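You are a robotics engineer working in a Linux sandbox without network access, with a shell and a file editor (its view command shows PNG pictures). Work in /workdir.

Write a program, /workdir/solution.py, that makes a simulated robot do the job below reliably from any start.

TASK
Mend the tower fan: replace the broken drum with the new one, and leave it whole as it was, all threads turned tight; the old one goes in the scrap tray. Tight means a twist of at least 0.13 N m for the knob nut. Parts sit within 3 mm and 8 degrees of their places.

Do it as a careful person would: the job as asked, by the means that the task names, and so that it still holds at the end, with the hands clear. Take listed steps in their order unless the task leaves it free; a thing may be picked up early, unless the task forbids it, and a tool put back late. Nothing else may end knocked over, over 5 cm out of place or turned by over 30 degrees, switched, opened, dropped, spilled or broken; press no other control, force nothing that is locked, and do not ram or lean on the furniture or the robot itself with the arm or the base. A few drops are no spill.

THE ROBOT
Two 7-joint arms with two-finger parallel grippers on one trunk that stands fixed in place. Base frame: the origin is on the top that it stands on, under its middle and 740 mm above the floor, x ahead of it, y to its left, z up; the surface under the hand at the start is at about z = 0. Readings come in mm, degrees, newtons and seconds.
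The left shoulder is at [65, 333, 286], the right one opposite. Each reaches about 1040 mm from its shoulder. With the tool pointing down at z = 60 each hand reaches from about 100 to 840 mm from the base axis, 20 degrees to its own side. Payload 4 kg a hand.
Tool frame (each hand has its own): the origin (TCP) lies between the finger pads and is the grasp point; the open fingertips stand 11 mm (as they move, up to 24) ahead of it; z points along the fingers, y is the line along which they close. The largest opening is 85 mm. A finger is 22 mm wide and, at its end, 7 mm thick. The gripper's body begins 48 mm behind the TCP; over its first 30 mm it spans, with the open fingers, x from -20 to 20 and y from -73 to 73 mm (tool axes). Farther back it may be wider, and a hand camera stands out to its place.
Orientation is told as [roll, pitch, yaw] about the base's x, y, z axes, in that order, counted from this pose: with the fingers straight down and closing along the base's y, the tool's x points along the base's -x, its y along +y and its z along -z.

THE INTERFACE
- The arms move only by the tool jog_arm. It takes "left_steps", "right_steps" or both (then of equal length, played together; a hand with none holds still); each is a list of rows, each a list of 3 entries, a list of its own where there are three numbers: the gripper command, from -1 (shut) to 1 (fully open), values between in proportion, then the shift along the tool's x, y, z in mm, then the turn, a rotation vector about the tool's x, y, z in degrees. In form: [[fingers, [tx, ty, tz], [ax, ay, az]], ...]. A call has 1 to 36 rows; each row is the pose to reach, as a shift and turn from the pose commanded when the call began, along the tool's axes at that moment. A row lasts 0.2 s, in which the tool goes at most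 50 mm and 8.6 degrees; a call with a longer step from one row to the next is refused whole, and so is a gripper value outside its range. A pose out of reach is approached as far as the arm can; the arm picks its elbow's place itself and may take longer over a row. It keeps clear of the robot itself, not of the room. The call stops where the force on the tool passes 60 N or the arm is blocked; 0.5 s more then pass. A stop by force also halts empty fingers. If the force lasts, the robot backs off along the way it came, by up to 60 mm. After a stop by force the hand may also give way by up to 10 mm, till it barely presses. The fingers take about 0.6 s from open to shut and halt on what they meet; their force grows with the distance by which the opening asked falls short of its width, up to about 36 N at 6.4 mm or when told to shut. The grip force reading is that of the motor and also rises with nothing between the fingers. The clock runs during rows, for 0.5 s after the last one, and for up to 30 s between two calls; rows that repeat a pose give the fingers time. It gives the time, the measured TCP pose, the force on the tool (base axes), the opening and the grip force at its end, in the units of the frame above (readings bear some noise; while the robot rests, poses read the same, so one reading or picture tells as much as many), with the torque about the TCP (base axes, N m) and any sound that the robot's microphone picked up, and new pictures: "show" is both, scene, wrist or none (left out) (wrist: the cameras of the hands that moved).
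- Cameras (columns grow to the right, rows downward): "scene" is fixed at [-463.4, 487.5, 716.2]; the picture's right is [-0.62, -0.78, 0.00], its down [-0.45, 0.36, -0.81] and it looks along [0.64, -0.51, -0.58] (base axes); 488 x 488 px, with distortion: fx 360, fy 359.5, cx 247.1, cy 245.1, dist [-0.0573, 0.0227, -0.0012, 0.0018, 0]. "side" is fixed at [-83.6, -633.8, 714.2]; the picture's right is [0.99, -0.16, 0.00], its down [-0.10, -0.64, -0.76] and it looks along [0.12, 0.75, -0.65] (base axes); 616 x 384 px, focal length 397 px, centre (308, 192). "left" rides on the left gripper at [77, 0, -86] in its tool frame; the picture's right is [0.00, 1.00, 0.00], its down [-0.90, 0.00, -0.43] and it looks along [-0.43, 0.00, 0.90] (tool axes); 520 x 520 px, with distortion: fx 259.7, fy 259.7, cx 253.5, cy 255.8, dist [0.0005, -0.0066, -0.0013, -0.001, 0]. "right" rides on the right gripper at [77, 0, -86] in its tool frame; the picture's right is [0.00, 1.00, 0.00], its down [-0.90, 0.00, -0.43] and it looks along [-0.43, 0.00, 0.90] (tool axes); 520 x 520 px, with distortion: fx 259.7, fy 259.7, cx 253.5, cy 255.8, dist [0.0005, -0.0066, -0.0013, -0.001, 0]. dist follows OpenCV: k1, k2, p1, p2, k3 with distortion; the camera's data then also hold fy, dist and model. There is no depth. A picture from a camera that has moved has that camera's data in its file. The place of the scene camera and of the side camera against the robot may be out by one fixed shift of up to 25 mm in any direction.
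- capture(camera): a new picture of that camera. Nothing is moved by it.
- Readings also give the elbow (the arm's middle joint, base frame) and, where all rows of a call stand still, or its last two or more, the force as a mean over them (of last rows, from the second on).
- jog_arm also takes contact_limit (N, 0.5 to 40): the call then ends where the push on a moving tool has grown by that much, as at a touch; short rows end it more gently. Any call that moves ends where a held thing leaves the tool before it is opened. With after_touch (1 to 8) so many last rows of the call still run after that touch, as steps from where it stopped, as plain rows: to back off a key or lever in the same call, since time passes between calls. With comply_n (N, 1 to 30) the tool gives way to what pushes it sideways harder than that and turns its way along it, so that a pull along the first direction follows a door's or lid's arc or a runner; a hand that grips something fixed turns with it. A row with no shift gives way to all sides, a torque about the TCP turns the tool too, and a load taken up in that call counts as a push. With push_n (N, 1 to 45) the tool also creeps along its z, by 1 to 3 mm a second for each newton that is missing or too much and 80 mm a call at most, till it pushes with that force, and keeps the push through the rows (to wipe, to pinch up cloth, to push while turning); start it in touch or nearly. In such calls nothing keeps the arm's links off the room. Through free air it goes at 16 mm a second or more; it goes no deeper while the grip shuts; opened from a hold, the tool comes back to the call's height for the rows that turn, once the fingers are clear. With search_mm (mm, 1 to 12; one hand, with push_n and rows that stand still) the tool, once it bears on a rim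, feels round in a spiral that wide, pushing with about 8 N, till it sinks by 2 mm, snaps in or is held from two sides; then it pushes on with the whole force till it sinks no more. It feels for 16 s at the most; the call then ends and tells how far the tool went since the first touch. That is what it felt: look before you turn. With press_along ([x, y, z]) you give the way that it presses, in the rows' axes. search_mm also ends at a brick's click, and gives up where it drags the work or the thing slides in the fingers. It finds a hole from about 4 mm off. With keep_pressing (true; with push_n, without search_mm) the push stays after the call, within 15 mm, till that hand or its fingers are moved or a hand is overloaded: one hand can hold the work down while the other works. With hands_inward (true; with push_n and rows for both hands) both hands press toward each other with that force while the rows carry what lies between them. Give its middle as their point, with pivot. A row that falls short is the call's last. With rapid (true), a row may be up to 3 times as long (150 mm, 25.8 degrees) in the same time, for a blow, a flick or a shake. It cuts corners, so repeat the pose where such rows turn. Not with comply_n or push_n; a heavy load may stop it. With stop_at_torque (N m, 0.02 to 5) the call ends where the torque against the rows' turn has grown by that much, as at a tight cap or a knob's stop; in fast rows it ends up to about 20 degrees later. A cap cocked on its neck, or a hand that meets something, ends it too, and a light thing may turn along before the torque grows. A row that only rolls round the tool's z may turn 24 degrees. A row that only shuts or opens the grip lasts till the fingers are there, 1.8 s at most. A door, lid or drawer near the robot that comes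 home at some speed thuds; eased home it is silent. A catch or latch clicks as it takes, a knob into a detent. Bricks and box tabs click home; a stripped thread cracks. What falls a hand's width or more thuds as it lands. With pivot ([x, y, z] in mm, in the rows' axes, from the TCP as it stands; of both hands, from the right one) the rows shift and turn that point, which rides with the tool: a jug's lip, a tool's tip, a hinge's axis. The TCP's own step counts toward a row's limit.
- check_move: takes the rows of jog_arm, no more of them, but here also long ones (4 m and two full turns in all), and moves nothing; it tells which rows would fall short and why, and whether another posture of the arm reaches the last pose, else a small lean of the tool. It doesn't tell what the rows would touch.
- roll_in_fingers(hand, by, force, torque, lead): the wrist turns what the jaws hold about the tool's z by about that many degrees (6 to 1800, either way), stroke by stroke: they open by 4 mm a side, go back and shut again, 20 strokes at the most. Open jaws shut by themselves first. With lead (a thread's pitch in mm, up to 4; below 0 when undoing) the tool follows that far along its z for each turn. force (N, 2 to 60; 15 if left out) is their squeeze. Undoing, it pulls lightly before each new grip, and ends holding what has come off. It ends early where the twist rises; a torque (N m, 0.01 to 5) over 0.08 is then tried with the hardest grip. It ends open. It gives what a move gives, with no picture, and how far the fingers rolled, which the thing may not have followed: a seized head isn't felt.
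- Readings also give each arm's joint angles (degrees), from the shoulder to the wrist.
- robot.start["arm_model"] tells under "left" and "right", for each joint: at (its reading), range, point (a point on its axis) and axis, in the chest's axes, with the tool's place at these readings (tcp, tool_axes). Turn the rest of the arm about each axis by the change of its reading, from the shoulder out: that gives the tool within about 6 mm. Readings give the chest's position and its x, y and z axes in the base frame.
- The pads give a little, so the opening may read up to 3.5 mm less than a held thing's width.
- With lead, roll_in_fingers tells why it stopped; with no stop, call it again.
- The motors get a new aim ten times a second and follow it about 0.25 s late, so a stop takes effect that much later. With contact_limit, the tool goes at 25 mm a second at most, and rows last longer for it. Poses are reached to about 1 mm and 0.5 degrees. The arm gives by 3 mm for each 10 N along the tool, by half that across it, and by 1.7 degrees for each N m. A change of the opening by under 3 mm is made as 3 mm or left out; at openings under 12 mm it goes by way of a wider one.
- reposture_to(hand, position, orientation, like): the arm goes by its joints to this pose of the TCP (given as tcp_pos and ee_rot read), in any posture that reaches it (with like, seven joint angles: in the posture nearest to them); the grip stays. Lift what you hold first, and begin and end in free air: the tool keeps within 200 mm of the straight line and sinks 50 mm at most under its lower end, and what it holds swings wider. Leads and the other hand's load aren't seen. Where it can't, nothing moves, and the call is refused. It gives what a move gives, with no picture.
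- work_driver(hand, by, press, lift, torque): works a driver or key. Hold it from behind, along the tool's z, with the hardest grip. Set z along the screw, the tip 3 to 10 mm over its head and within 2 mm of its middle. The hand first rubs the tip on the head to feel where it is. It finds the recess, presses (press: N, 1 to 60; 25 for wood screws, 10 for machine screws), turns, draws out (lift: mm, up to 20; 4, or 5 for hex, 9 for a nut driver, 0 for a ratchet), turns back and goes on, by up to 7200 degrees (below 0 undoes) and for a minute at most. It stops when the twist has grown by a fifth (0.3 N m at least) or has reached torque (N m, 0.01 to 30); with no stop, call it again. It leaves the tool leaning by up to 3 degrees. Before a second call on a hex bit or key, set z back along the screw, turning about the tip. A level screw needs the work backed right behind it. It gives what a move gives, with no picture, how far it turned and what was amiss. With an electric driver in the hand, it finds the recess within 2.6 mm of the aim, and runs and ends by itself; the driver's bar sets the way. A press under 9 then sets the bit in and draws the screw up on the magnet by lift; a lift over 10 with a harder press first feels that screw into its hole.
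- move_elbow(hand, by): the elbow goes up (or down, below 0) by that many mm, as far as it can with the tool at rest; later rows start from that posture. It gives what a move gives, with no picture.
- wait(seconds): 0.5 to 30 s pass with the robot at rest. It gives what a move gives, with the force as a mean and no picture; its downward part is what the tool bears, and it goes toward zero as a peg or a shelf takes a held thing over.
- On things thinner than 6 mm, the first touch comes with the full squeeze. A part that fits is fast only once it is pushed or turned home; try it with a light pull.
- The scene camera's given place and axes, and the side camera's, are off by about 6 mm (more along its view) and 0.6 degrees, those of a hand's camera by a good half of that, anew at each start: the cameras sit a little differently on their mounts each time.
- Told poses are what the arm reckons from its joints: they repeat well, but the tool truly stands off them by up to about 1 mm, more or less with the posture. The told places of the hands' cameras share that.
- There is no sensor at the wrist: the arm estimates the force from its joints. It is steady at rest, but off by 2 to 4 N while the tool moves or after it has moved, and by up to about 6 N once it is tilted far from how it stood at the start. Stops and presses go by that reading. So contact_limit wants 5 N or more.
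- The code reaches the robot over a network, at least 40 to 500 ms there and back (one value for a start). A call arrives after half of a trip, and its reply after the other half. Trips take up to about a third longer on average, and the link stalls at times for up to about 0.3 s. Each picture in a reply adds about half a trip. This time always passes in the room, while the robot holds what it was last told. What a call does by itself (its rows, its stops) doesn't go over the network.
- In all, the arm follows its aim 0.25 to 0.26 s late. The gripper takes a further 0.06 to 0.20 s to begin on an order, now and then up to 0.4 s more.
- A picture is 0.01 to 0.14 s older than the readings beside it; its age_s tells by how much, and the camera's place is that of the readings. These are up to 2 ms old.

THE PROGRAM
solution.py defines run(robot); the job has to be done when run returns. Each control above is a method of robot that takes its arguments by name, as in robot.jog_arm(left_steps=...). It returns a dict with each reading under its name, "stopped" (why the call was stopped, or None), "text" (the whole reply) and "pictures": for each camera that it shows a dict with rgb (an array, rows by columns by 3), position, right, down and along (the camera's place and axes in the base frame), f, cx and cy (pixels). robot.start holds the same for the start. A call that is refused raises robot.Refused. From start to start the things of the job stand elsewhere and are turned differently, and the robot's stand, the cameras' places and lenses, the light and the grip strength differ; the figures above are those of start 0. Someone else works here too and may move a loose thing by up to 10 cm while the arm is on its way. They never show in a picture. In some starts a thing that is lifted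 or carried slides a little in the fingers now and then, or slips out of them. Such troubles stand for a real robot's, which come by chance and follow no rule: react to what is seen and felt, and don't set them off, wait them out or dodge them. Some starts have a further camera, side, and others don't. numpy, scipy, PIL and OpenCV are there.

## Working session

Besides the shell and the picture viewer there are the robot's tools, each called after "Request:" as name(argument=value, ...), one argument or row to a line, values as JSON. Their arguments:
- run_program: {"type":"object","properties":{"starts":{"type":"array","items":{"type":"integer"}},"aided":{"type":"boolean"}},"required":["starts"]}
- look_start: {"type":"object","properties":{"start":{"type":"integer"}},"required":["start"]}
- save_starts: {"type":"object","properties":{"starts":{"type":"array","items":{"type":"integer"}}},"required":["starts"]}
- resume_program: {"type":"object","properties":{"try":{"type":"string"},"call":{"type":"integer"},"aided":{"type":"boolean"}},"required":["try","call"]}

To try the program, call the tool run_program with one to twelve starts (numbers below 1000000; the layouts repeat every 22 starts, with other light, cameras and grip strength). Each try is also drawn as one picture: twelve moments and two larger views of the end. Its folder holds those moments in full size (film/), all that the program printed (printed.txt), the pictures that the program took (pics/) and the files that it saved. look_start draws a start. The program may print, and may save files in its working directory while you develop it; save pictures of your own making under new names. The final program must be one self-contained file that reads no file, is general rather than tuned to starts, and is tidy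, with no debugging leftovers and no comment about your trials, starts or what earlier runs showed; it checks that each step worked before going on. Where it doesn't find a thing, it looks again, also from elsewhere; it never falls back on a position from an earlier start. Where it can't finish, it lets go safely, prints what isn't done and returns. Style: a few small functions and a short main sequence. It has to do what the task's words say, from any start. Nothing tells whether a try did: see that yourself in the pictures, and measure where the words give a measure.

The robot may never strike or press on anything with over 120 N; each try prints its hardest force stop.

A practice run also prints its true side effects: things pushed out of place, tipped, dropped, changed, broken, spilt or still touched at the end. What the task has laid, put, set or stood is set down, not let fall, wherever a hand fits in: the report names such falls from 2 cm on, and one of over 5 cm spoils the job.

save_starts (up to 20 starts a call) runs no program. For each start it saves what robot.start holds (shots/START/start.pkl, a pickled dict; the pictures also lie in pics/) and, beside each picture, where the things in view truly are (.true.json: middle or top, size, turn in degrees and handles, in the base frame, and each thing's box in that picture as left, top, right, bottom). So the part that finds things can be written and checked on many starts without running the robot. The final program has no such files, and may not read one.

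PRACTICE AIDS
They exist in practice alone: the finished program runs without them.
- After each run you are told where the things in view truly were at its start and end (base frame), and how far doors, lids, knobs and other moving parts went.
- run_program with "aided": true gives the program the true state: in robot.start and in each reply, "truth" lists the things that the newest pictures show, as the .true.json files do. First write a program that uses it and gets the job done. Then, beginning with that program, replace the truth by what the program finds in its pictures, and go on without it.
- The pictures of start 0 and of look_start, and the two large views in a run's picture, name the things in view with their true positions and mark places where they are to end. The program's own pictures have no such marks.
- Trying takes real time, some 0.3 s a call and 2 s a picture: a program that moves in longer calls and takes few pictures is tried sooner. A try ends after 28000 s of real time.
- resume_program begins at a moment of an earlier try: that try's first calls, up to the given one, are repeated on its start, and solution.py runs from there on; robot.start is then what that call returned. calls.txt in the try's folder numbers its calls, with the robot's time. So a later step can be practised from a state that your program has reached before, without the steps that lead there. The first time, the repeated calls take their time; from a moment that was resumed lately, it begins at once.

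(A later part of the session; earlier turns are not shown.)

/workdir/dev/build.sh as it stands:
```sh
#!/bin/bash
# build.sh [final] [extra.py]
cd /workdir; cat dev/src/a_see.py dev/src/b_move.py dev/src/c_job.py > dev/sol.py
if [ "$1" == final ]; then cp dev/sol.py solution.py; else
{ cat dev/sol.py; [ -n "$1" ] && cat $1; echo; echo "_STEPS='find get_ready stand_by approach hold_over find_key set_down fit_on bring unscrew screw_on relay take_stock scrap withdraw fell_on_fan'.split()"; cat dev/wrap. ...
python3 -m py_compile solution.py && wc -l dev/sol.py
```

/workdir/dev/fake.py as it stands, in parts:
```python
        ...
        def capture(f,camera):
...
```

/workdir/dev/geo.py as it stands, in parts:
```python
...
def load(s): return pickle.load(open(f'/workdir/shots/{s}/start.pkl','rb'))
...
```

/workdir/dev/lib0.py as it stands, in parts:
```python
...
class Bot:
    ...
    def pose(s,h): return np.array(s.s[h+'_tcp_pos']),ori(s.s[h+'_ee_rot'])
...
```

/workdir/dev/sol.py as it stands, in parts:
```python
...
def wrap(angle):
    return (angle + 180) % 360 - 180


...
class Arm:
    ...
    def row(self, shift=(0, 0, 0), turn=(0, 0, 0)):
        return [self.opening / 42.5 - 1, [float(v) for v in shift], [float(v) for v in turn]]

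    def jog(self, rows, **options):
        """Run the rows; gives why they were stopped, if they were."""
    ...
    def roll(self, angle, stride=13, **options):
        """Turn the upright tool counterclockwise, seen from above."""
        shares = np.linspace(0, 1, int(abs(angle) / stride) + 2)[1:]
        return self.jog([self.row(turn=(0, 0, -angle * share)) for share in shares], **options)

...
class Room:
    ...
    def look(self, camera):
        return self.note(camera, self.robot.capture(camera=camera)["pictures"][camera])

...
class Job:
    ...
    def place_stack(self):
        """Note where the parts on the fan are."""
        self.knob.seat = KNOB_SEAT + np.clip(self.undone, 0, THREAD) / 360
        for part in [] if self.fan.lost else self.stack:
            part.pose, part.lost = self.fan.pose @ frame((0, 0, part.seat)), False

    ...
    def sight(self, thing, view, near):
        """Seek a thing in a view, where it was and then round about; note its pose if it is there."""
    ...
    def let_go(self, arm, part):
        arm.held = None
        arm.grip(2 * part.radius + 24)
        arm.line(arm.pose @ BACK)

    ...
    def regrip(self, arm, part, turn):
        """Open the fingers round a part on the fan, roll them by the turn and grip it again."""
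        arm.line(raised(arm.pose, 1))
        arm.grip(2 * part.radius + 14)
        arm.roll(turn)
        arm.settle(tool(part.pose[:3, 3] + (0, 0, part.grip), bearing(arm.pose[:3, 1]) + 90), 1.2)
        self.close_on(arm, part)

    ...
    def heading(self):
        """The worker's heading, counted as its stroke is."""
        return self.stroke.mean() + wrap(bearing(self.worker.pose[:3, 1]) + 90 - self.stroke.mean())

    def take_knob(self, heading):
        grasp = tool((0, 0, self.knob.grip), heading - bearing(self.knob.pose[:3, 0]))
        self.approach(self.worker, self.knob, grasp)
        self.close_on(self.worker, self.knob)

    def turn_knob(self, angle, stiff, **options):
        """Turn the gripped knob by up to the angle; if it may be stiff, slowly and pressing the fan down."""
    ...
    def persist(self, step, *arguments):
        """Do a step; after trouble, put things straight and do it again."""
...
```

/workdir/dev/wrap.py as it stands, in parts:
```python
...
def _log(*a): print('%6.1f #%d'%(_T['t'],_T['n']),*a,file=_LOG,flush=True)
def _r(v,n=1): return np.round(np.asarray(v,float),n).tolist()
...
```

Request:
run_program(
  starts=[90,91,92,93,94,95,96,97,98,99,100,102],
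  aided=true,
)

```text
start 90: the program ran to its end; ended at 614 s after 347 calls; force stops 0; side effects: none; picture: runs/028_start90/film.png
truly, at the start (base frame, mm): tower fan foot middle [63.0, 147.0, 74.0], turned 117.0 degrees; drum middle [235.0, 224.0, 45.0], turned 117.0 degrees; louvre sleeve middle [63.0, 147.0, 75.0], turned 117.0 degrees; top plate middle [63.0, 147.0, 131.0], turned 117.0 degrees; knob nut middle [63.0, 147.0, 147.0], turned 117.0 degrees; broken drum middle [63.0, 147.0, 76.0], turned 117.0 degrees; scrap tray top [186.0, 528.0, 4.0], turned 79.0 degrees; scrap tray middle [186.0, 528.0, 14.0], turned 79.0 degrees
truly, at the end (base frame, mm): tower fan foot middle [62.0, 145.0, 74.0], turned 120.0 degrees; drum middle [62.0, 145.0, 76.0], turned 138.0 degrees; louvre sleeve middle [61.0, 145.0, 75.0], turned 121.0 degrees; top plate middle [61.0, 146.0, 131.0], turned 163.0 degrees; knob nut middle [62.0, 145.0, 147.0], turned 143.0 degrees; broken drum middle [197.0, 525.0, 49.0], turned 159.0 degrees; scrap tray top [186.0, 528.0, 4.0], turned 79.0 degrees; tower fan leaflet middle [-190.0, 176.0, 133.0], turned 98.0 degrees; scrap tray middle [186.0, 528.0, 14.0], turned 79.0 degrees
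drop sleeve [127.  26. 132.]
Trouble: the sleeve has slipped out of the fingers

start 91: the program ran to its end; ended at 533 s after 238 calls; force stops 0; side effects: none; picture: runs/028_start91/film.png
truly, at the start (base frame, mm): tower fan foot middle [233.0, -200.0, 74.0], turned -23.0 degrees; drum middle [49.0, -152.0, 45.0], turned 145.0 degrees; louvre sleeve middle [233.0, -200.0, 75.0], turned -23.0 degrees; top plate middle [233.0, -200.0, 131.0], turned -23.0 degrees; knob nut middle [233.0, -200.0, 147.0], turned -23.0 degrees; broken drum middle [233.0, -200.0, 76.0], turned -23.0 degrees; scrap tray top [363.0, -390.0, 4.0], turned 171.0 degrees; tower fan leaflet middle [395.0, -86.0, 133.0], turned -49.0 degrees; scrap tray middle [363.0, -390.0, 14.0], turned 171.0 degrees; blower drum carton middle [721.0, -297.0, 55.0], turned -43.0 degrees
truly, at the end (base frame, mm): tower fan foot middle [236.0, -200.0, 74.0], turned -29.0 degrees; drum middle [236.0, -201.0, 76.0], turned 126.0 degrees; louvre sleeve middle [-64.0, -193.0, 29.0], turned 19.0 degrees; top plate middle [200.0, -325.0, 7.0], turned -80.0 degrees; knob nut middle [150.0, -100.0, 9.0], turned 25.0 degrees; broken drum middle [363.0, -390.0, 49.0], turned 151.0 degrees; scrap tray top [363.0, -390.0, 4.0], turned 171.0 degrees; tower fan leaflet middle [395.0, -86.0, 133.0], turned -49.0 degrees; scrap tray middle [363.0, -390.0, 14.0], turned 171.0 degrees
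drop sleeve [ 181. -169.  158.]
Trouble: the sleeve has slipped out of the fingers
Trouble: no hand can bring the sleeve to its place
Trouble: no hand can bring the sleeve to its place
Trouble: no hand can bring the sleeve to its place
Trouble: no hand can bring the sleeve to its place
Trouble: no hand can bring the sleeve to its place
Not done: put back the sleeve, put back the top plate, screw the knob nut tight, check the scrap tray

start 92: the program ran to its end; ended at 696 s after 370 calls; force stops 0; side effects: none; picture: runs/028_start92/film.png
truly, at the start (base frame, mm): tower fan foot middle [215.0, -194.0, 74.0], turned -139.0 degrees; drum middle [330.0, -258.0, 45.0], turned 101.0 degrees; louvre sleeve middle [215.0, -194.0, 75.0], turned -139.0 degrees; top plate middle [215.0, -194.0, 131.0], turned -139.0 degrees; knob nut middle [215.0, -194.0, 147.0], turned -139.0 degrees; broken drum middle [215.0, -194.0, 76.0], turned -139.0 degrees; scrap tray top [262.0, -379.0, 4.0], turned -55.0 degrees; tower fan leaflet middle [368.0, -12.0, 133.0], turned -43.0 degrees; blower drum carton middle [721.0, -297.0, 55.0], turned -43.0 degrees; scrap tray middle [262.0, -379.0, 14.0], turned -55.0 degrees
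truly, at the end (base frame, mm): tower fan foot middle [219.0, -194.0, 74.0], turned -136.0 degrees; drum middle [219.0, -195.0, 76.0], turned 10.0 degrees; louvre sleeve middle [219.0, -195.0, 75.0], turned -136.0 degrees; top plate middle [219.0, -195.0, 131.0], turned -97.0 degrees; knob nut middle [219.0, -194.0, 147.0], turned -138.0 degrees; broken drum middle [263.0, -378.0, 49.0], turned -55.0 degrees; scrap tray top [262.0, -379.0, 4.0], turned -55.0 degrees; tower fan leaflet middle [368.0, -12.0, 133.0], turned -43.0 degrees; scrap tray middle [262.0, -379.0, 14.0], turned -55.0 degrees
drop new drum [ 256. -230.  167.]
Trouble: the new drum has slipped out of the fingers

start 93: the program ran to its end; ended at 860 s after 419 calls; force stops 0; side effects: none; picture: runs/028_start93/film.png
truly, at the start (base frame, mm): tower fan foot middle [201.0, 175.0, 74.0], turned -93.0 degrees; drum middle [201.0, 31.0, 45.0], turned 112.0 degrees; louvre sleeve middle [201.0, 175.0, 75.0], turned -93.0 degrees; top plate middle [201.0, 175.0, 131.0], turned -93.0 degrees; knob nut middle [201.0, 175.0, 147.0], turned -93.0 degrees; broken drum middle [201.0, 175.0, 76.0], turned -93.0 degrees; scrap tray top [154.0, -174.0, 4.0], turned -104.0 degrees; tower fan leaflet middle [432.0, 186.0, 133.0], turned -71.0 degrees
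truly, at the end (base frame, mm): tower fan foot middle [202.0, 176.0, 74.0], turned -89.0 degrees; drum middle [203.0, 175.0, 76.0], turned -84.0 degrees; louvre sleeve middle [203.0, 176.0, 75.0], turned -90.0 degrees; top plate middle [203.0, 176.0, 131.0], turned -45.0 degrees; knob nut middle [202.0, 176.0, 147.0], turned -82.0 degrees; broken drum middle [154.0, -175.0, 49.0], turned -163.0 degrees; scrap tray top [154.0, -175.0, 4.0], turned -104.0 degrees; blower drum carton middle [500.0, -320.0, 55.0], turned -88.0 degrees; scrap tray middle [154.0, -175.0, 14.0], turned -104.0 degrees
drop new drum [208. 159. 198.]
Trouble: the new drum has slipped out of the fingers

start 94: the program ran to its end; ended at 688 s after 346 calls; force stops 0; side effects: none; picture: runs/028_start94/film.png
truly, at the start (base frame, mm): tower fan foot middle [141.0, -31.0, 74.0], turned 114.0 degrees; drum middle [11.0, -160.0, 45.0], turned 74.0 degrees; louvre sleeve middle [141.0, -31.0, 75.0], turned 114.0 degrees; top plate middle [141.0, -31.0, 131.0], turned 114.0 degrees; knob nut middle [141.0, -31.0, 147.0], turned 114.0 degrees; scrap tray top [157.0, 151.0, 4.0], turned 101.0 degrees; scrap tray middle [157.0, 151.0, 14.0], turned 101.0 degrees
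truly, at the end (base frame, mm): tower fan foot middle [144.0, -29.0, 74.0], turned 118.0 degrees; drum middle [143.0, -29.0, 76.0], turned 130.0 degrees; louvre sleeve middle [143.0, -28.0, 75.0], turned 119.0 degrees; top plate middle [144.0, -28.0, 131.0], turned 140.0 degrees; knob nut middle [144.0, -29.0, 147.0], turned 143.0 degrees; broken drum middle [174.0, 129.0, 49.0], turned 132.0 degrees; scrap tray top [157.0, 151.0, 4.0], turned 101.0 degrees; scrap tray middle [157.0, 151.0, 14.0], turned 101.0 degrees; tower fan leaflet middle [-244.0, -139.0, 133.0], turned 85.0 degrees
drop new drum [100. -76. 159.]
Trouble: the new drum has slipped out of the fingers

start 95: the program ran to its end; ended at 771 s after 445 calls; force stops 0; side effects: none; picture: runs/028_start95/film.png
truly, at the start (base frame, mm): tower fan foot middle [119.0, -187.0, 74.0], turned -62.0 degrees; drum middle [215.0, -336.0, 45.0], turned 79.0 degrees; louvre sleeve middle [119.0, -187.0, 75.0], turned -62.0 degrees; top plate middle [119.0, -187.0, 131.0], turned -62.0 degrees; knob nut middle [119.0, -187.0, 147.0], turned -62.0 degrees; broken drum middle [119.0, -187.0, 76.0], turned -62.0 degrees; scrap tray top [169.0, -607.0, 4.0], turned -91.0 degrees; tower fan leaflet middle [450.0, -350.0, 133.0], turned -84.0 degrees; blower drum carton middle [500.0, -720.0, 55.0], turned -88.0 degrees
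truly, at the end (base frame, mm): tower fan foot middle [117.0, -188.0, 74.0], turned -64.0 degrees; drum middle [117.0, -188.0, 76.0], turned 114.0 degrees; louvre sleeve middle [117.0, -188.0, 75.0], turned -65.0 degrees; top plate middle [118.0, -188.0, 131.0], turned -11.0 degrees; knob nut middle [117.0, -188.0, 147.0], turned 146.0 degrees; broken drum middle [169.0, -606.0, 49.0], turned -161.0 degrees; scrap tray top [169.0, -607.0, 4.0], turned -91.0 degrees; scrap tray middle [169.0, -607.0, 14.0], turned -91.0 degrees; blower drum carton middle [500.0, -720.0, 55.0], turned -88.0 degrees; tower fan leaflet middle [450.0, -350.0, 133.0], turned -84.0 degrees
drop knob nut [ 213. -110.   78.]
Trouble: the knob nut has slipped out of the fingers

start 96: the program ran to its end; ended at 689 s after 420 calls; force stops 0; side effects: none; picture: runs/028_start96/film.png
truly, at the start (base frame, mm): tower fan foot middle [20.0, 174.0, 74.0], turned -26.0 degrees; drum middle [183.0, 160.0, 45.0], turned 169.0 degrees; louvre sleeve middle [20.0, 174.0, 75.0], turned -26.0 degrees; top plate middle [20.0, 174.0, 131.0], turned -26.0 degrees; knob nut middle [20.0, 174.0, 147.0], turned -26.0 degrees; scrap tray top [206.0, -147.0, 4.0], turned -76.0 degrees; tower fan leaflet middle [440.0, 206.0, 133.0], turned -109.0 degrees; scrap tray middle [206.0, -147.0, 14.0], turned -76.0 degrees; blower drum carton middle [500.0, -320.0, 55.0], turned -88.0 degrees
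truly, at the end (base frame, mm): tower fan foot middle [19.0, 172.0, 74.0], turned -22.0 degrees; drum middle [19.0, 172.0, 76.0], turned -173.0 degrees; louvre sleeve middle [19.0, 172.0, 75.0], turned -23.0 degrees; top plate middle [19.0, 172.0, 131.0], turned -21.0 degrees; knob nut middle [19.0, 172.0, 147.0], turned 166.0 degrees; broken drum middle [217.0, -144.0, 49.0], turned -66.0 degrees; scrap tray top [206.0, -147.0, 4.0], turned -76.0 degrees; scrap tray middle [206.0, -147.0, 14.0], turned -76.0 degrees; blower drum carton middle [500.0, -320.0, 55.0], turned -88.0 degrees
drop sleeve [107. 141. 140.]
Trouble: the sleeve has slipped out of the fingers

start 97: the program ran to its end; ended at 844 s after 419 calls; force stops 0; side effects: none; picture: runs/028_start97/film.png
truly, at the start (base frame, mm): tower fan foot middle [145.0, 55.0, 74.0], turned 73.0 degrees; drum middle [147.0, 165.0, 45.0], turned -61.0 degrees; louvre sleeve middle [145.0, 55.0, 75.0], turned 73.0 degrees; top plate middle [145.0, 55.0, 131.0], turned 73.0 degrees; knob nut middle [145.0, 55.0, 147.0], turned 73.0 degrees; scrap tray top [0.0, 172.0, 4.0], turned -87.0 degrees
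truly, at the end (base frame, mm): tower fan foot middle [145.0, 54.0, 74.0], turned 79.0 degrees; drum middle [146.0, 54.0, 76.0], turned -171.0 degrees; louvre sleeve middle [145.0, 54.0, 75.0], turned 77.0 degrees; top plate middle [145.0, 54.0, 131.0], turned 71.0 degrees; knob nut middle [145.0, 54.0, 147.0], turned -3.0 degrees; broken drum middle [1.0, 171.0, 49.0], turned 123.0 degrees; scrap tray top [0.0, 172.0, 4.0], turned -87.0 degrees; scrap tray middle [0.0, 172.0, 14.0], turned -87.0 degrees
drop sleeve [214. -45. 134.]
Trouble: the sleeve has slipped out of the fingers

start 98: the program ran to its end; ended at 823 s after 428 calls; force stops 0; side effects: none; picture: runs/028_start98/film.png
truly, at the start (base frame, mm): tower fan foot middle [192.0, -202.0, 74.0], turned -36.0 degrees; drum middle [227.0, -377.0, 45.0], turned 25.0 degrees; louvre sleeve middle [192.0, -202.0, 75.0], turned -36.0 degrees; top plate middle [192.0, -202.0, 131.0], turned -36.0 degrees; knob nut middle [192.0, -202.0, 147.0], turned -36.0 degrees; broken drum middle [192.0, -202.0, 76.0], turned -36.0 degrees; scrap tray top [33.0, -544.0, 4.0], turned -112.0 degrees; tower fan leaflet middle [510.0, -263.0, 133.0], turned -93.0 degrees
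truly, at the end (base frame, mm): tower fan foot middle [202.0, -159.0, 74.0], turned -104.0 degrees; drum middle [202.0, -159.0, 76.0], turned -94.0 degrees; louvre sleeve middle [203.0, -159.0, 75.0], turned -104.0 degrees; top plate middle [203.0, -159.0, 131.0], turned 163.0 degrees; knob nut middle [135.0, -299.0, 9.0], turned -1.0 degrees; broken drum middle [33.0, -539.0, 49.0], turned -153.0 degrees; scrap tray top [33.0, -544.0, 4.0], turned -112.0 degrees; blower drum carton middle [500.0, -720.0, 55.0], turned -88.0 degrees; tower fan leaflet middle [510.0, -263.0, 133.0], turned -93.0 degrees; scrap tray middle [33.0, -544.0, 14.0], turned -112.0 degrees
drop knob nut [ 256. -167.  158.]
Trouble: the knob nut has slipped out of the fingers
Trouble: the knob nut doesn't go home
Trouble: the knob nut doesn't go home
Trouble: the fingers missed the knob nut
Trouble: the fan isn't where it was
Trouble: the fingers missed the knob nut
Not done: screw the knob nut tight, check the scrap tray

start 99: the program ran to its end; ended at 1389 s after 707 calls; force stops 0; side effects: none; picture: runs/028_start99/film.png
truly, at the start (base frame, mm): tower fan foot middle [86.0, -91.0, 74.0], turned -30.0 degrees; drum middle [186.0, -181.0, 45.0], turned 158.0 degrees; louvre sleeve middle [86.0, -91.0, 75.0], turned -30.0 degrees; top plate middle [86.0, -91.0, 131.0], turned -30.0 degrees; knob nut middle [86.0, -91.0, 147.0], turned -30.0 degrees; scrap tray top [395.0, -453.0, 4.0], turned -16.0 degrees; scrap tray middle [395.0, -453.0, 14.0], turned -16.0 degrees; tower fan leaflet middle [230.0, 29.0, 133.0], turned -45.0 degrees; blower drum carton middle [721.0, -297.0, 55.0], turned -43.0 degrees
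truly, at the end (base frame, mm): tower fan foot middle [96.0, -68.0, 74.0], turned -20.0 degrees; drum middle [95.0, -69.0, 76.0], turned 88.0 degrees; louvre sleeve middle [95.0, -68.0, 75.0], turned -23.0 degrees; top plate middle [96.0, -68.0, 131.0], turned 62.0 degrees; knob nut middle [96.0, -68.0, 147.0], turned -24.0 degrees; broken drum middle [395.0, -452.0, 49.0], turned -16.0 degrees; scrap tray top [395.0, -453.0, 4.0], turned -16.0 degrees; tower fan leaflet middle [231.0, 30.0, 133.0], turned -46.0 degrees
drop sleeve [ 143. -184.  161.]
Trouble: the sleeve has slipped out of the fingers
Trouble: the knob nut doesn't tighten
Trouble: the fingers missed the knob nut
Trouble: the fan isn't where it was

start 100: the program ran to its end; ended at 374 s after 208 calls; force stops 0; side effects: tw sleeve on the floor; picture: runs/028_start100/film.png
truly, at the start (base frame, mm): tower fan foot middle [202.0, 230.0, 74.0], turned -88.0 degrees; drum middle [91.0, 241.0, 45.0], turned -2.0 degrees; louvre sleeve middle [202.0, 230.0, 75.0], turned -88.0 degrees; top plate middle [202.0, 230.0, 131.0], turned -88.0 degrees; knob nut middle [202.0, 230.0, 147.0], turned -88.0 degrees; broken drum middle [202.0, 230.0, 76.0], turned -88.0 degrees; scrap tray top [181.0, -162.0, 4.0], turned -87.0 degrees; tower fan leaflet middle [464.0, 138.0, 133.0], turned -83.0 degrees
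truly, at the end (base frame, mm): tower fan foot middle [201.0, 230.0, 74.0], turned -84.0 degrees; drum middle [91.0, 241.0, 45.0], turned -2.0 degrees; louvre sleeve middle [-822.0, -525.0, -711.0], turned 52.0 degrees; top plate middle [275.0, 100.0, 7.0], turned -89.0 degrees; knob nut middle [175.0, 100.0, 9.0], turned -96.0 degrees; broken drum middle [202.0, 231.0, 76.0], turned -84.0 degrees; scrap tray top [181.0, -162.0, 4.0], turned -87.0 degrees; tower fan leaflet middle [464.0, 138.0, 133.0], turned -83.0 degrees; scrap tray middle [181.0, -162.0, 14.0], turned -87.0 degrees
drop sleeve [190. 172. 172.]
Trouble: the sleeve has slipped out of the fingers
Trouble: the sleeve is not to be found
Trouble: no hand can bring the sleeve to its place
Trouble: no hand can bring the sleeve to its place
Trouble: no hand can bring the sleeve to its place
Trouble: no hand can bring the sleeve to its place
Not done: take off the sleeve, scrap the broken drum, put on the new drum, put back the sleeve, put back the top plate, screw the knob nut tight, check the scrap tray

start 102: the program ran to its end; ended at 1698 s after 662 calls; force stops 0; side effects: none; picture: runs/028_start102/film.png
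truly, at the start (base frame, mm): tower fan foot middle [218.0, -180.0, 74.0], turned -155.0 degrees; drum middle [184.0, -336.0, 45.0], turned -39.0 degrees; louvre sleeve middle [218.0, -180.0, 75.0], turned -155.0 degrees; top plate middle [218.0, -180.0, 131.0], turned -155.0 degrees; knob nut middle [218.0, -180.0, 147.0], turned -155.0 degrees; broken drum middle [218.0, -180.0, 76.0], turned -155.0 degrees; scrap tray top [146.0, -603.0, 4.0], turned -61.0 degrees; tower fan leaflet middle [420.0, -341.0, 133.0], turned -87.0 degrees
truly, at the end (base frame, mm): tower fan foot middle [218.0, -190.0, 74.0], turned -155.0 degrees; drum middle [218.0, -190.0, 76.0], turned 69.0 degrees; louvre sleeve middle [217.0, -187.0, 78.0], turned 57.0 degrees; top plate middle [200.0, -51.0, 7.0], turned -79.0 degrees; knob nut middle [75.0, -174.0, 9.0], turned -129.0 degrees; broken drum middle [142.0, -605.0, 49.0], turned 50.0 degrees; scrap tray top [146.0, -603.0, 4.0], turned -61.0 degrees; blower drum carton middle [500.0, -720.0, 55.0], turned -88.0 degrees; tower fan leaflet middle [420.0, -341.0, 133.0], turned -87.0 degrees
drop sleeve [ 213. -136.  175.]
Trouble: the sleeve has slipped out of the fingers
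Trouble: the sleeve isn't where it was
Trouble: the sleeve doesn't go home
Trouble: the sleeve doesn't go home
Trouble: the sleeve doesn't go home
Trouble: the sleeve doesn't go home
Not done: put back the sleeve, put back the top plate, screw the knob nut tight, check the scrap tray
```

```bash
cd /workdir; grep -n "TROUBLE\|> screw_on\|> fit_on\|holds\|comes_off\|= lower" runs/028_start99/log.txt | cut -c1-150 | tail -32; cat dev/kn
```

```text
253: 325.2 #149 = lower broken drum -0.4 cpu 0.0
293: 359.8 #169 = lower broken drum -0.2 cpu 0.0
329: 382.7 #186 > fit_on left 
334: 392.4 #190 = lower new drum -0.0 cpu 0.0
369: 421.9 #210 ! TROUBLE in hold_over the sleeve has slipped out of the fingers
416: 460.9 #234 = lower sleeve -0.2 cpu 0.0
453: 501.7 #257 = lower sleeve 0.0 cpu 0.0
496: 548.3 #282 = lower sleeve -1.0 cpu 0.0
536: 585.2 #303 > fit_on left 
545: 595.9 #309 = lower sleeve 4.6 cpu 0.1
567: 661.8 #327 = lower sleeve 1.1 cpu 0.0
604: 688.1 #345 > fit_on left 
608: 692.9 #348 = lower top plate -0.4 cpu 0.0
615: 695.8 #351 > screw_on
644: 712.7 #364 > fit_on left 
648: 716.7 #367 = lower knob nut 0.0 cpu 0.0
703: 826.8 #421 = holds False undone 1261 cpu 0.0
722: 856.4 #439 = holds True undone 1141 cpu 0.0
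775: 969.1 #480 = comes_off True undone 2160 cpu 0.4
785: 981.4 #485 = lower knob nut -1.1 cpu 0.0
792: 984.1 #488 ! TROUBLE in screw_on the knob nut doesn't tighten
795: 986.5 #489 > screw_on
824:1002.9 #502 > fit_on left 
829:1008.0 #506 = lower knob nut -0.7 cpu 0.0
899:1158.8 #575 = holds False undone 966 cpu 0.0
921:1188.4 #596 ! TROUBLE in screw_on the fingers missed the knob nut
923:1188.4 #596 > screw_on
933:1190.3 #599 ! TROUBLE in approach the fan isn't where it was
936:1190.3 #599 > screw_on
1013:1339.7 #670 = holds False undone -152 cpu 0.0
1032:1364.5 #688 = holds False undone -202 cpu 0.0
1044:1378.2 #699 = holds True undone -214 cpu 0.0
#!/bin/bash
awk -v a=$3 -v b=$4 '{n=substr($2,2)+0; if(n>=a&&n<=b)print}' runs/$1_start$2/log.txt | grep -E "jog_|holds" | sed -E 's/.*#([0-9]+) +jog_ . ([0-9]+) (\{[^}]*\})? *\((\[[^]]*\]), \[[^,]*,[^,]*,([^]]*)\]\) -> \[[^,]*,[^,]*,([^]]*)\] \[[^,]*,[^,]*,([^]]*)\] F \[[^,]*,[^,]*,([^]]*)\] Tz ([^ ]*) w ([^ ]*) q \[[^]]*\] *(STOP)?.*/#\1 n\2 \3 turn\5 z\6 yaw\7 Fz\8 T \9/; s/stop_at_torque/sat/; s/ cpu.*//'
```

```bash
cd /workdir && grep -E "jog_|holds" runs/028_start99/log.txt | awk '{n=substr($2,2)+0; if(n>=367&&n<=442)print}' | grep "push_n\|holds" | sed -E 's/.*#([0-9]+) +jog_ . ([0-9]+) (\{[^}]*\})? *\((\[[^]]*\]), \[[^,]*,[^,]*,([^]]*)\]\) -> (\[[^]]*\]) (\[[^]]*\]) F (\[[^]]*\]) Tz ([^ ]*) w ([^ ]*) q (\[[^]]*\]) *(STOP stopped in row [0-9]*)?.*/#\1 n\2 \3 turn\5 \6 \7 F\8 T\9/; s/stop_at_torque/sat/; s/ cpu.*//; s/, /,/g' ; grep -c STOP runs/028_start99/log.txt; grep "choose_worker" runs/028_start99/log.txt;  python3 - <<'E'
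import json,glob
for f in sorted(glob.glob('/workdir/runs/028_start99/truth_*.json')):
    n=int(f[-8:-5])
    if n>300:
        T={t['name']:t for t in json.load(open(f))}
        print(n,*[(k[:6],T[k]['centre'],T[k]['yaw'],T[k]['tilt']) for k in('tower fan foot','knob nut') if k in T and 'centre' in T[k]])
E
```

```text
#368 n12 {'push_n': 9,'sat': 0.3} turn 144.0 [88.1,-92.0,171.3] [0.2,0.1,63.9] F[-2.6,-1.0,1.6] T0.08
#374 n3 {'push_n': 26} turn 0.0 [88.3,-91.3,166.8] [0.2,-0.3,-120.8] F[-3.1,4.1,17.2] T-0.01
#375 n27 {'push_n': 26,'sat': 0.3} turn 160.0 [88.5,-91.2,163.3] [-0.2,0.0,79.4] F[-0.8,6.6,25.8] T-0.07
#376 n11 {'push_n': 9,'sat': 0.3} turn 140.0 [88.5,-92.0,163.1] [-0.1,-0.1,-61.2] F[-1.8,-0.6,5.3] T0.06
#382 n24 {'push_n': 9,'sat': 0.3} turn 300.0 [88.4,-90.6,170.8] [0.1,0.0,123.6] F[-1.9,-0.1,0.1] T-0.11
#388 n3 {'push_n': 26} turn 0.0 [87.3,-91.4,166.9] [0.0,-0.4,-121.3] F[-4.9,4.6,19.8] T-0.03
#389 n27 {'push_n': 26,'sat': 0.3} turn 160.0 [86.7,-90.4,161.6] [0.0,-0.1,-158.5] F[-1.2,2.0,1.1] T-0.11
#395 n3 {'push_n': 26} turn 0.0 [87.7,-91.0,166.5] [0.1,-0.1,-120.8] F[-4.1,4.1,18.5] T-0.01
#396 n27 {'push_n': 26,'sat': 0.3} turn 160.0 [89.2,-88.7,161.6] [0.0,-0.2,86.2] F[-2.1,2.7,2.1] T-0.07
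#402 n3 {'push_n': 26} turn 0.0 [88.3,-91.5,167.6] [0.1,0.0,-120.6] F[-2.9,5.6,21.6] T0.03
#403 n27 {'push_n': 26,'sat': 0.3} turn 160.0 [88.3,-88.7,161.6] [0.0,0.0,105.9] F[-4.1,3.4,0.5] T-0.02
#409 n3 {'push_n': 26} turn 0.0 [88.4,-91.2,166.1] [0.1,-0.3,-120.9] F[-2.6,5.2,19.1] T-0.08
#410 n27 {'push_n': 26,'sat': 0.3} turn 160.0 [88.4,-89.7,161.5] [0.0,0.1,123.2] F[-2.0,3.0,0.0] T-0.03
#416 n3 {'push_n': 26} turn 0.0 [88.3,-92.1,167.2] [0.0,0.0,-121.0] F[-0.4,6.6,21.1] T-0.24
#417 n27 {'push_n': 26,'sat': 0.3} turn 160.0 [88.2,-91.6,163.8] [0.3,-0.2,-133.0] F[-2.0,1.2,2.3] T-0.05
#418 n3 {'push_n': 26} turn 0.0 [88.1,-91.8,163.6] [0.5,-0.2,-133.1] F[-0.8,8.3,25.4] T-0.05
#419 n1 {'push_n': 26} turn 4.0 [88.0,-91.8,163.4] [0.5,-0.2,-137.2] F[-2.0,9.0,27.2] T0.01
#420 n1 {'push_n': 26} turn 4.0 [87.9,-91.7,163.3] [0.6,-0.3,-141.3] F[-1.4,7.2,24.1] T0.07
#421 n1 {'push_n': 26} turn 4.0 [88.0,-91.9,163.3] [0.3,-0.2,-145.0] F[-1.8,6.9,25.4] T-0.01
 826.8 #421 = holds False undone 1261
#427 n3 {'push_n': 26} turn 0.0 [88.6,-92.0,166.1] [0.2,-0.4,-121.2] F[-1.0,6.0,21.1] T0.04
#428 n27 {'push_n': 26,'sat': 0.3} turn 160.0 [87.5,-89.2,161.5] [0.0,0.0,153.4] F[-2.9,2.0,1.4] T-0.1
#434 n3 {'push_n': 26} turn 0.0 [88.8,-91.9,166.6] [0.1,-0.3,-121.0] F[-3.2,5.9,21.3] T-0.09
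#435 n27 {'push_n': 26,'sat': 0.3} turn 160.0 [86.5,-90.2,161.7] [0.0,0.0,-144.4] F[-2.4,2.3,0.3] T-0.08
#436 n3 {'push_n': 26} turn 0.0 [86.5,-90.5,161.6] [0.0,0.0,-144.4] F[-3.5,11.0,26.8] T-0.04
#437 n1 {'push_n': 26} turn 4.0 [86.4,-90.5,161.6] [0.0,0.0,-147.6] F[-4.2,10.9,27.0] T0.27
#438 n1 {'push_n': 26} turn 4.0 [86.4,-90.5,161.6] [0.0,0.0,-151.4] F[-4.9,10.9,24.7] T0.26
#439 n1 {'push_n': 26} turn 4.0 [86.5,-90.3,161.6] [-0.1,0.0,-155.6] F[-3.1,11.5,28.7] T0.47
 856.4 #439 = holds True undone 1141
49
  21.8 #14 = choose_worker left [-241.0, 59.0] cpu 0.0
1190.3 #599 = choose_worker left [-239.9, 0.1] cpu 0.0
303 ('tower ', [87.0, -92.0, 74.0], -17.0, 0) ('knob n', [-26.0, -174.0, 9.0], -52.0, 0)
309 ('tower ', [87.0, -92.0, 74.0], -17.0, 0) ('knob n', [-26.0, -174.0, 9.0], -52.0, 0)
320 ('tower ', [88.0, -92.0, 74.0], -17.0, 0) ('knob n', [-26.0, -174.0, 9.0], -52.0, 0)
330 ('tower ', [88.0, -92.0, 74.0], -17.0, 0) ('knob n', [-26.0, -174.0, 9.0], -52.0, 0)
334 ('tower ', [88.0, -92.0, 74.0], -17.0, 0) ('knob n', [-26.0, -174.0, 9.0], -52.0, 0)
339 ('tower ', [88.0, -92.0, 74.0], -17.0, 0) ('knob n', [-26.0, -174.0, 9.0], -52.0, 0)
341 ('tower ', [88.0, -92.0, 74.0], -17.0, 0) ('knob n', [-26.0, -174.0, 9.0], -52.0, 0)
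345 ('tower ', [88.0, -92.0, 74.0], -17.0, 0) ('knob n', [-26.0, -174.0, 9.0], -52.0, 0)
351 ('tower ', [88.0, -92.0, 74.0], -17.0, 0) ('knob n', [-26.0, -174.0, 9.0], -52.0, 0)
354 ('tower ', [88.0, -92.0, 74.0], -17.0, 0) ('knob n', [-26.0, -174.0, 9.0], -52.0, 0)
358 ('tower ', [88.0, -92.0, 74.0], -17.0, 0) ('knob n', [-26.0, -174.0, 9.0], -52.0, 0)
360 ('tower ', [88.0, -92.0, 74.0], -17.0, 0) ('knob n', [-24.0, -175.0, 9.0], -52.0, 0)
364 ('tower ', [88.0, -92.0, 74.0], -17.0, 0) ('knob n', [88.0, -91.0, 177.0], -39.0, 1)
447 ('tower ', [89.0, -84.0, 74.0], -13.0, 0) ('knob n', [89.0, -84.0, 150.0], 13.0, 0)
451 ('tower ', [89.0, -84.0, 74.0], -13.0, 0) ('knob n', [89.0, -84.0, 150.0], 13.0, 0)
478 ('tower ', [90.0, -84.0, 74.0], -11.0, 0) ('knob n', [90.0, -84.0, 153.0], 74.0, 0)
480 ('tower ', [90.0, -84.0, 74.0], -11.0, 0) ('knob n', [90.0, -84.0, 178.0], 74.0, 0)
483 ('tower ', [90.0, -84.0, 74.0], -11.0, 0) ('knob n', [150.0, -200.0, 59.0], 86.0, 0)
488 ('tower ', [90.0, -84.0, 74.0], -11.0, 0) ('knob n', [150.0, -200.0, 9.0], 86.0, 0)
492 ('tower ', [90.0, -84.0, 74.0], -11.0, 0) ('knob n', [150.0, -200.0, 9.0], 86.0, 0)
496 ('tower ', [90.0, -84.0, 74.0], -11.0, 0) ('knob n', [150.0, -200.0, 9.0], 86.0, 0)
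498 ('tower ', [90.0, -84.0, 74.0], -11.0, 0) ('knob n', [151.0, -200.0, 9.0], 86.0, 0)
502 ('tower ', [90.0, -84.0, 74.0], -11.0, 0) ('knob n', [90.0, -84.0, 176.0], 4.0, 0)
599 ('tower ', [95.0, -69.0, 74.0], -15.0, 0) ('knob n', [95.0, -69.0, 150.0], 11.0, 0)
602 ('tower ', [95.0, -69.0, 74.0], -15.0, 0) ('knob n', [95.0, -69.0, 150.0], 11.0, 0)
608 ('tower ', [95.0, -69.0, 74.0], -15.0, 0) ('knob n', [95.0, -69.0, 150.0], 11.0, 0)
702 ('tower ', [96.0, -68.0, 74.0], -20.0, 0) ('knob n', [96.0, -68.0, 147.0], -24.0, 0)
705 ('tower ', [96.0, -68.0, 74.0], -20.0, 0) ('knob n', [96.0, -68.0, 147.0], -24.0, 0)
```

```bash
cd /workdir; cat > dev/t24.py <<'E'
# sink of the fingers under the push, and stops in light strokes
import glob,re,sys
for d in sorted(sum([glob.glob('runs/%s_start*'%a) for a in sys.argv[1:]],[])):
    R=[]; phase=''
    for l in open(d+'/log.txt'):
        if '> unscrew' in l: phase='u'
        if '> screw_on' in l: phase='s'
        if '> bring top' in l or '> scrap' in l: phase=''
        m=re.search(r'#(\d+) +jog_ . (\d+) (\{.*?\})? *\(\[.*?\], \[\S+ \S+ (\S+)\]\) -> \[\S+ \S+ (\S+)\] \[\S+ \S+ (\S+)\] F \[(\S+), (\S+), (\S+)\] Tz (\S+)',l)
        if m and phase: R.append(dict(ph=phase,n=int(m[1]),o=eval(m[3] or '{}'),turn=float(m[4]),z=float(m[5]),yaw=float(m[6]),fz=float(m[9]),lat=(float(m[7])**2+float(m[8])**2)**.5,stop='STOP' in l))
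    i=[k for k,r in enumerate(R) if r['o'].get('push_n',0)>20][0]
    light=[(R[k-1]['z']-r['z']-((R[k-1]['yaw']-r['yaw'])%360)/360,r['stop']) for k,r in enumerate(R) if r['ph']=='s' and r['o'].get('push_n')==9]
    print(d[5:].ljust(14),'grip z %.1f pre %.1f (%2.0f N) stroke %.1f lat %2.0f'%(R[i-1]['z'],R[i]['z'],R[i]['fz'],R[i+1]['z'],R[i+1]['lat']),'| light sink',[round(v,1) for v,s in light[1:5]],'stops',sum(s for v,s in light))
E
python3 dev/t24.py 025 027 028 2>&1 | grep -v "^025_start83"
```

```text
025_start78    grip z 165.6 pre 163.1 (22 N) stroke 161.9 lat  9 | light sink [0.2, 0.3, 0.5, 0.4] stops 2
025_start79    grip z 165.4 pre 165.3 (22 N) stroke 162.1 lat 11 | light sink [0.3, -0.0, 0.3, 0.3] stops 0
025_start80    grip z 165.2 pre 163.2 (19 N) stroke 162.2 lat  9 | light sink [0.5, 0.4, 0.2, 0.4] stops 0
025_start81    grip z 165.3 pre 164.8 (25 N) stroke 163.8 lat  7 | light sink [0.6, 0.1, -0.0, 0.5] stops 0
025_start82    grip z 165.8 pre 163.0 (21 N) stroke 162.3 lat  8 | light sink [0.3, 0.4, -0.0, 0.6] stops 0
025_start84    grip z 165.4 pre 165.4 (26 N) stroke 163.9 lat  7 | light sink [0.3, 0.1, 0.3, 0.3] stops 0
025_start85    grip z 166.0 pre 165.2 (23 N) stroke 161.8 lat  7 | light sink [-0.3, -0.0, -0.0, -0.1] stops 1
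025_start86    grip z 165.4 pre 162.0 (19 N) stroke 161.7 lat  6 | light sink [0.1, -0.1, 0.3, 0.6] stops 0
025_start87    grip z 165.8 pre 162.2 (18 N) stroke 162.2 lat 11 | light sink [0.7, 0.9, 0.4, -0.0] stops 0
025_start88    grip z 165.6 pre 165.0 (25 N) stroke 161.9 lat  8 | light sink [0.3, 0.3, 0.2, 0.1] stops 0
025_start89    grip z 165.5 pre 163.4 (21 N) stroke 161.9 lat  8 | light sink [0.1, 0.4, 0.4, -0.0] stops 0
027_start1001  grip z 165.7 pre 165.7 (27 N) stroke 166.0 lat  8 | light sink [0.1, -0.5, 0.5, 0.2] stops 0
027_start1005  grip z 165.9 pre 162.6 (19 N) stroke 162.2 lat  5 | light sink [0.3, 0.8, 0.3, 1.0] stops 0
027_start1006  grip z 165.6 pre 165.4 (27 N) stroke 162.6 lat  9 | light sink [-0.0, -0.3, 0.7, 0.3] stops 0
027_start1007  grip z 165.7 pre 162.2 (20 N) stroke 161.5 lat 10 | light sink [0.4, 0.4, 0.6, 0.8] stops 0
027_start1010  grip z 165.8 pre 165.3 (23 N) stroke 161.9 lat 11 | light sink [-0.1, 0.1, 0.1, 0.3] stops 4
027_start1011  grip z 165.4 pre 163.1 (20 N) stroke 163.6 lat 10 | light sink [-0.3, -0.2, -0.5, 0.6] stops 0
027_start1012  grip z 164.9 pre 163.3 (22 N) stroke 162.1 lat 10 | light sink [0.1, 0.3, -0.1, 0.2] stops 0
027_start1013  grip z 165.3 pre 163.0 (22 N) stroke 162.4 lat  6 | light sink [0.2, 0.4, 0.5, 0.2] stops 0
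027_start1014  grip z 165.7 pre 165.6 (26 N) stroke 163.3 lat 10 | light sink [-0.1, 0.4, 0.0, 1.0] stops 3
027_start1016  grip z 165.6 pre 163.3 (21 N) stroke 162.2 lat 11 | light sink [0.7, -0.0, -0.1, 0.0] stops 2
027_start1018  grip z 165.3 pre 164.9 (25 N) stroke 161.9 lat  8 | light sink [0.8, 0.1, -0.0, -0.1] stops 0
027_start83    grip z 165.3 pre 161.9 (20 N) stroke 162.2 lat 11 | light sink [-0.1, 0.5, 0.3, 0.6] stops 1
028_start100   grip z 165.9 pre 165.0 (22 N) stroke 161.5 lat  9 | light sink [] stops 0
028_start102   grip z 166.0 pre 163.0 (19 N) stroke 162.1 lat  9 | light sink [] stops 0
028_start90    grip z 165.9 pre 162.2 (17 N) stroke 162.1 lat  6 | light sink [1.0, 1.0, 0.7, 0.6] stops 0
028_start91    grip z 165.4 pre 165.4 (23 N) stroke 164.5 lat  6 | light sink [] stops 0
028_start92    grip z 165.9 pre 162.2 (19 N) stroke 161.9 lat 11 | light sink [0.7, 1.3, 0.9, 0.1] stops 0
028_start93    grip z 165.5 pre 165.4 (24 N) stroke 161.6 lat 10 | light sink [0.2, 0.3, -0.0, 0.4] stops 0
028_start94    grip z 165.7 pre 164.3 (24 N) stroke 162.0 lat  6 | light sink [0.6, -0.0, -0.0, -0.0] stops 0
028_start95    grip z 165.6 pre 163.2 (21 N) stroke 161.2 lat  7 | light sink [0.5, 0.5, 0.2, 0.2] stops 0
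028_start96    grip z 166.0 pre 165.7 (24 N) stroke 162.3 lat  7 | light sink [-0.1, -0.0, -0.2, 0.3] stops 0
028_start97    grip z 166.2 pre 164.6 (22 N) stroke 161.9 lat  8 | light sink [0.3, 0.1, -0.0, 0.2] stops 1
028_start98    grip z 166.2 pre 165.9 (24 N) stroke 163.6 lat  8 | light sink [] stops 0
028_start99    grip z 166.1 pre 162.0 (21 N) stroke 161.5 lat 11 | light sink [-0.2, 0.7, 0.3, 0.1] stops 5
```

```bash
cd /workdir && python3 -c "
import json; print([t for t in json.load(open('runs/028_start99/truth_702.json')) if t['name']=='knob nut'])"; cat > dev/x_twist.py <<'E'


# practice only: twist against the seat with several pushes, tips clear
def run(robot):
    job = Job(robot); job.persist(job.begin); arm = job.worker; low, high = job.stroke
    def truth():
        robot.capture(camera=arm.name); T = _T["truth"]; return np.array([T["tower fan foot"]["yaw"], T["knob nut"]["yaw"]])
    def trial(tag, push, n=7, sign=-1):
        a = truth(); job.regrip(arm, job.knob, (low + high) / 2 + trial.k * 17 - job.heading()); trial.k = (trial.k + 1) % 5
        z0 = arm.pose[2, 3]; r0 = arm.torque[2]; arm.jog([arm.row()] * 3, push_n=push); rest = arm.torque[2]; tw = []
        for _ in range(n):
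            arm.roll(sign * 4, 6, push_n=push); tw.append(arm.torque[2] - rest)
        _log("RES", tag, "push", push, "rest %.2f %.2f" % (r0, rest), _r(tw, 2), "sink %.1f Fz %.0f" % (z0 - arm.pose[2, 3], arm.force[2]), "fan,knob", wrap(truth() - a))
    trial.k = 0
    job.take_knob((low + high) / 2)
    for push in (10, 14): trial("seat", push)
    for _ in range(2):
        job.regrip(arm, job.knob, low - job.heading()); job.turn_knob(100, True)
    job.sight(job.fan, job.room.look(arm.name), job.fan.pose[:3, 3]); job.place_stack()
    for push in (14, 14, 14): trial("loose", push, 5)
    for _ in range(4):
        a = truth(); job.regrip(arm, job.knob, high - job.heading()); h = job.heading(); arm.jog([arm.row()] * 3, push_n=14)
        stopped = arm.roll(max(low - h, -160), 6, push_n=14, stop_at_torque=0.3)
        _log("RES stroke turned %.0f" % (h - job.heading()), bool(stopped), "fan,knob", wrap(truth() - a))
        if stopped: break
    for push in (14, 18): trial("again", push)
    job.let_go(arm, job.knob)
E
dev/build.sh dev/x_twist.py
```

```text
[{'name': 'knob nut', 'centre': [96.0, -68.0, 147.0], 'size': [32.0, 32.0, 17.0], 'yaw': -24.0, 'tilt': 0, 'foot_top_z': [138.0, 155.0]}]
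1202 dev/sol.py
```

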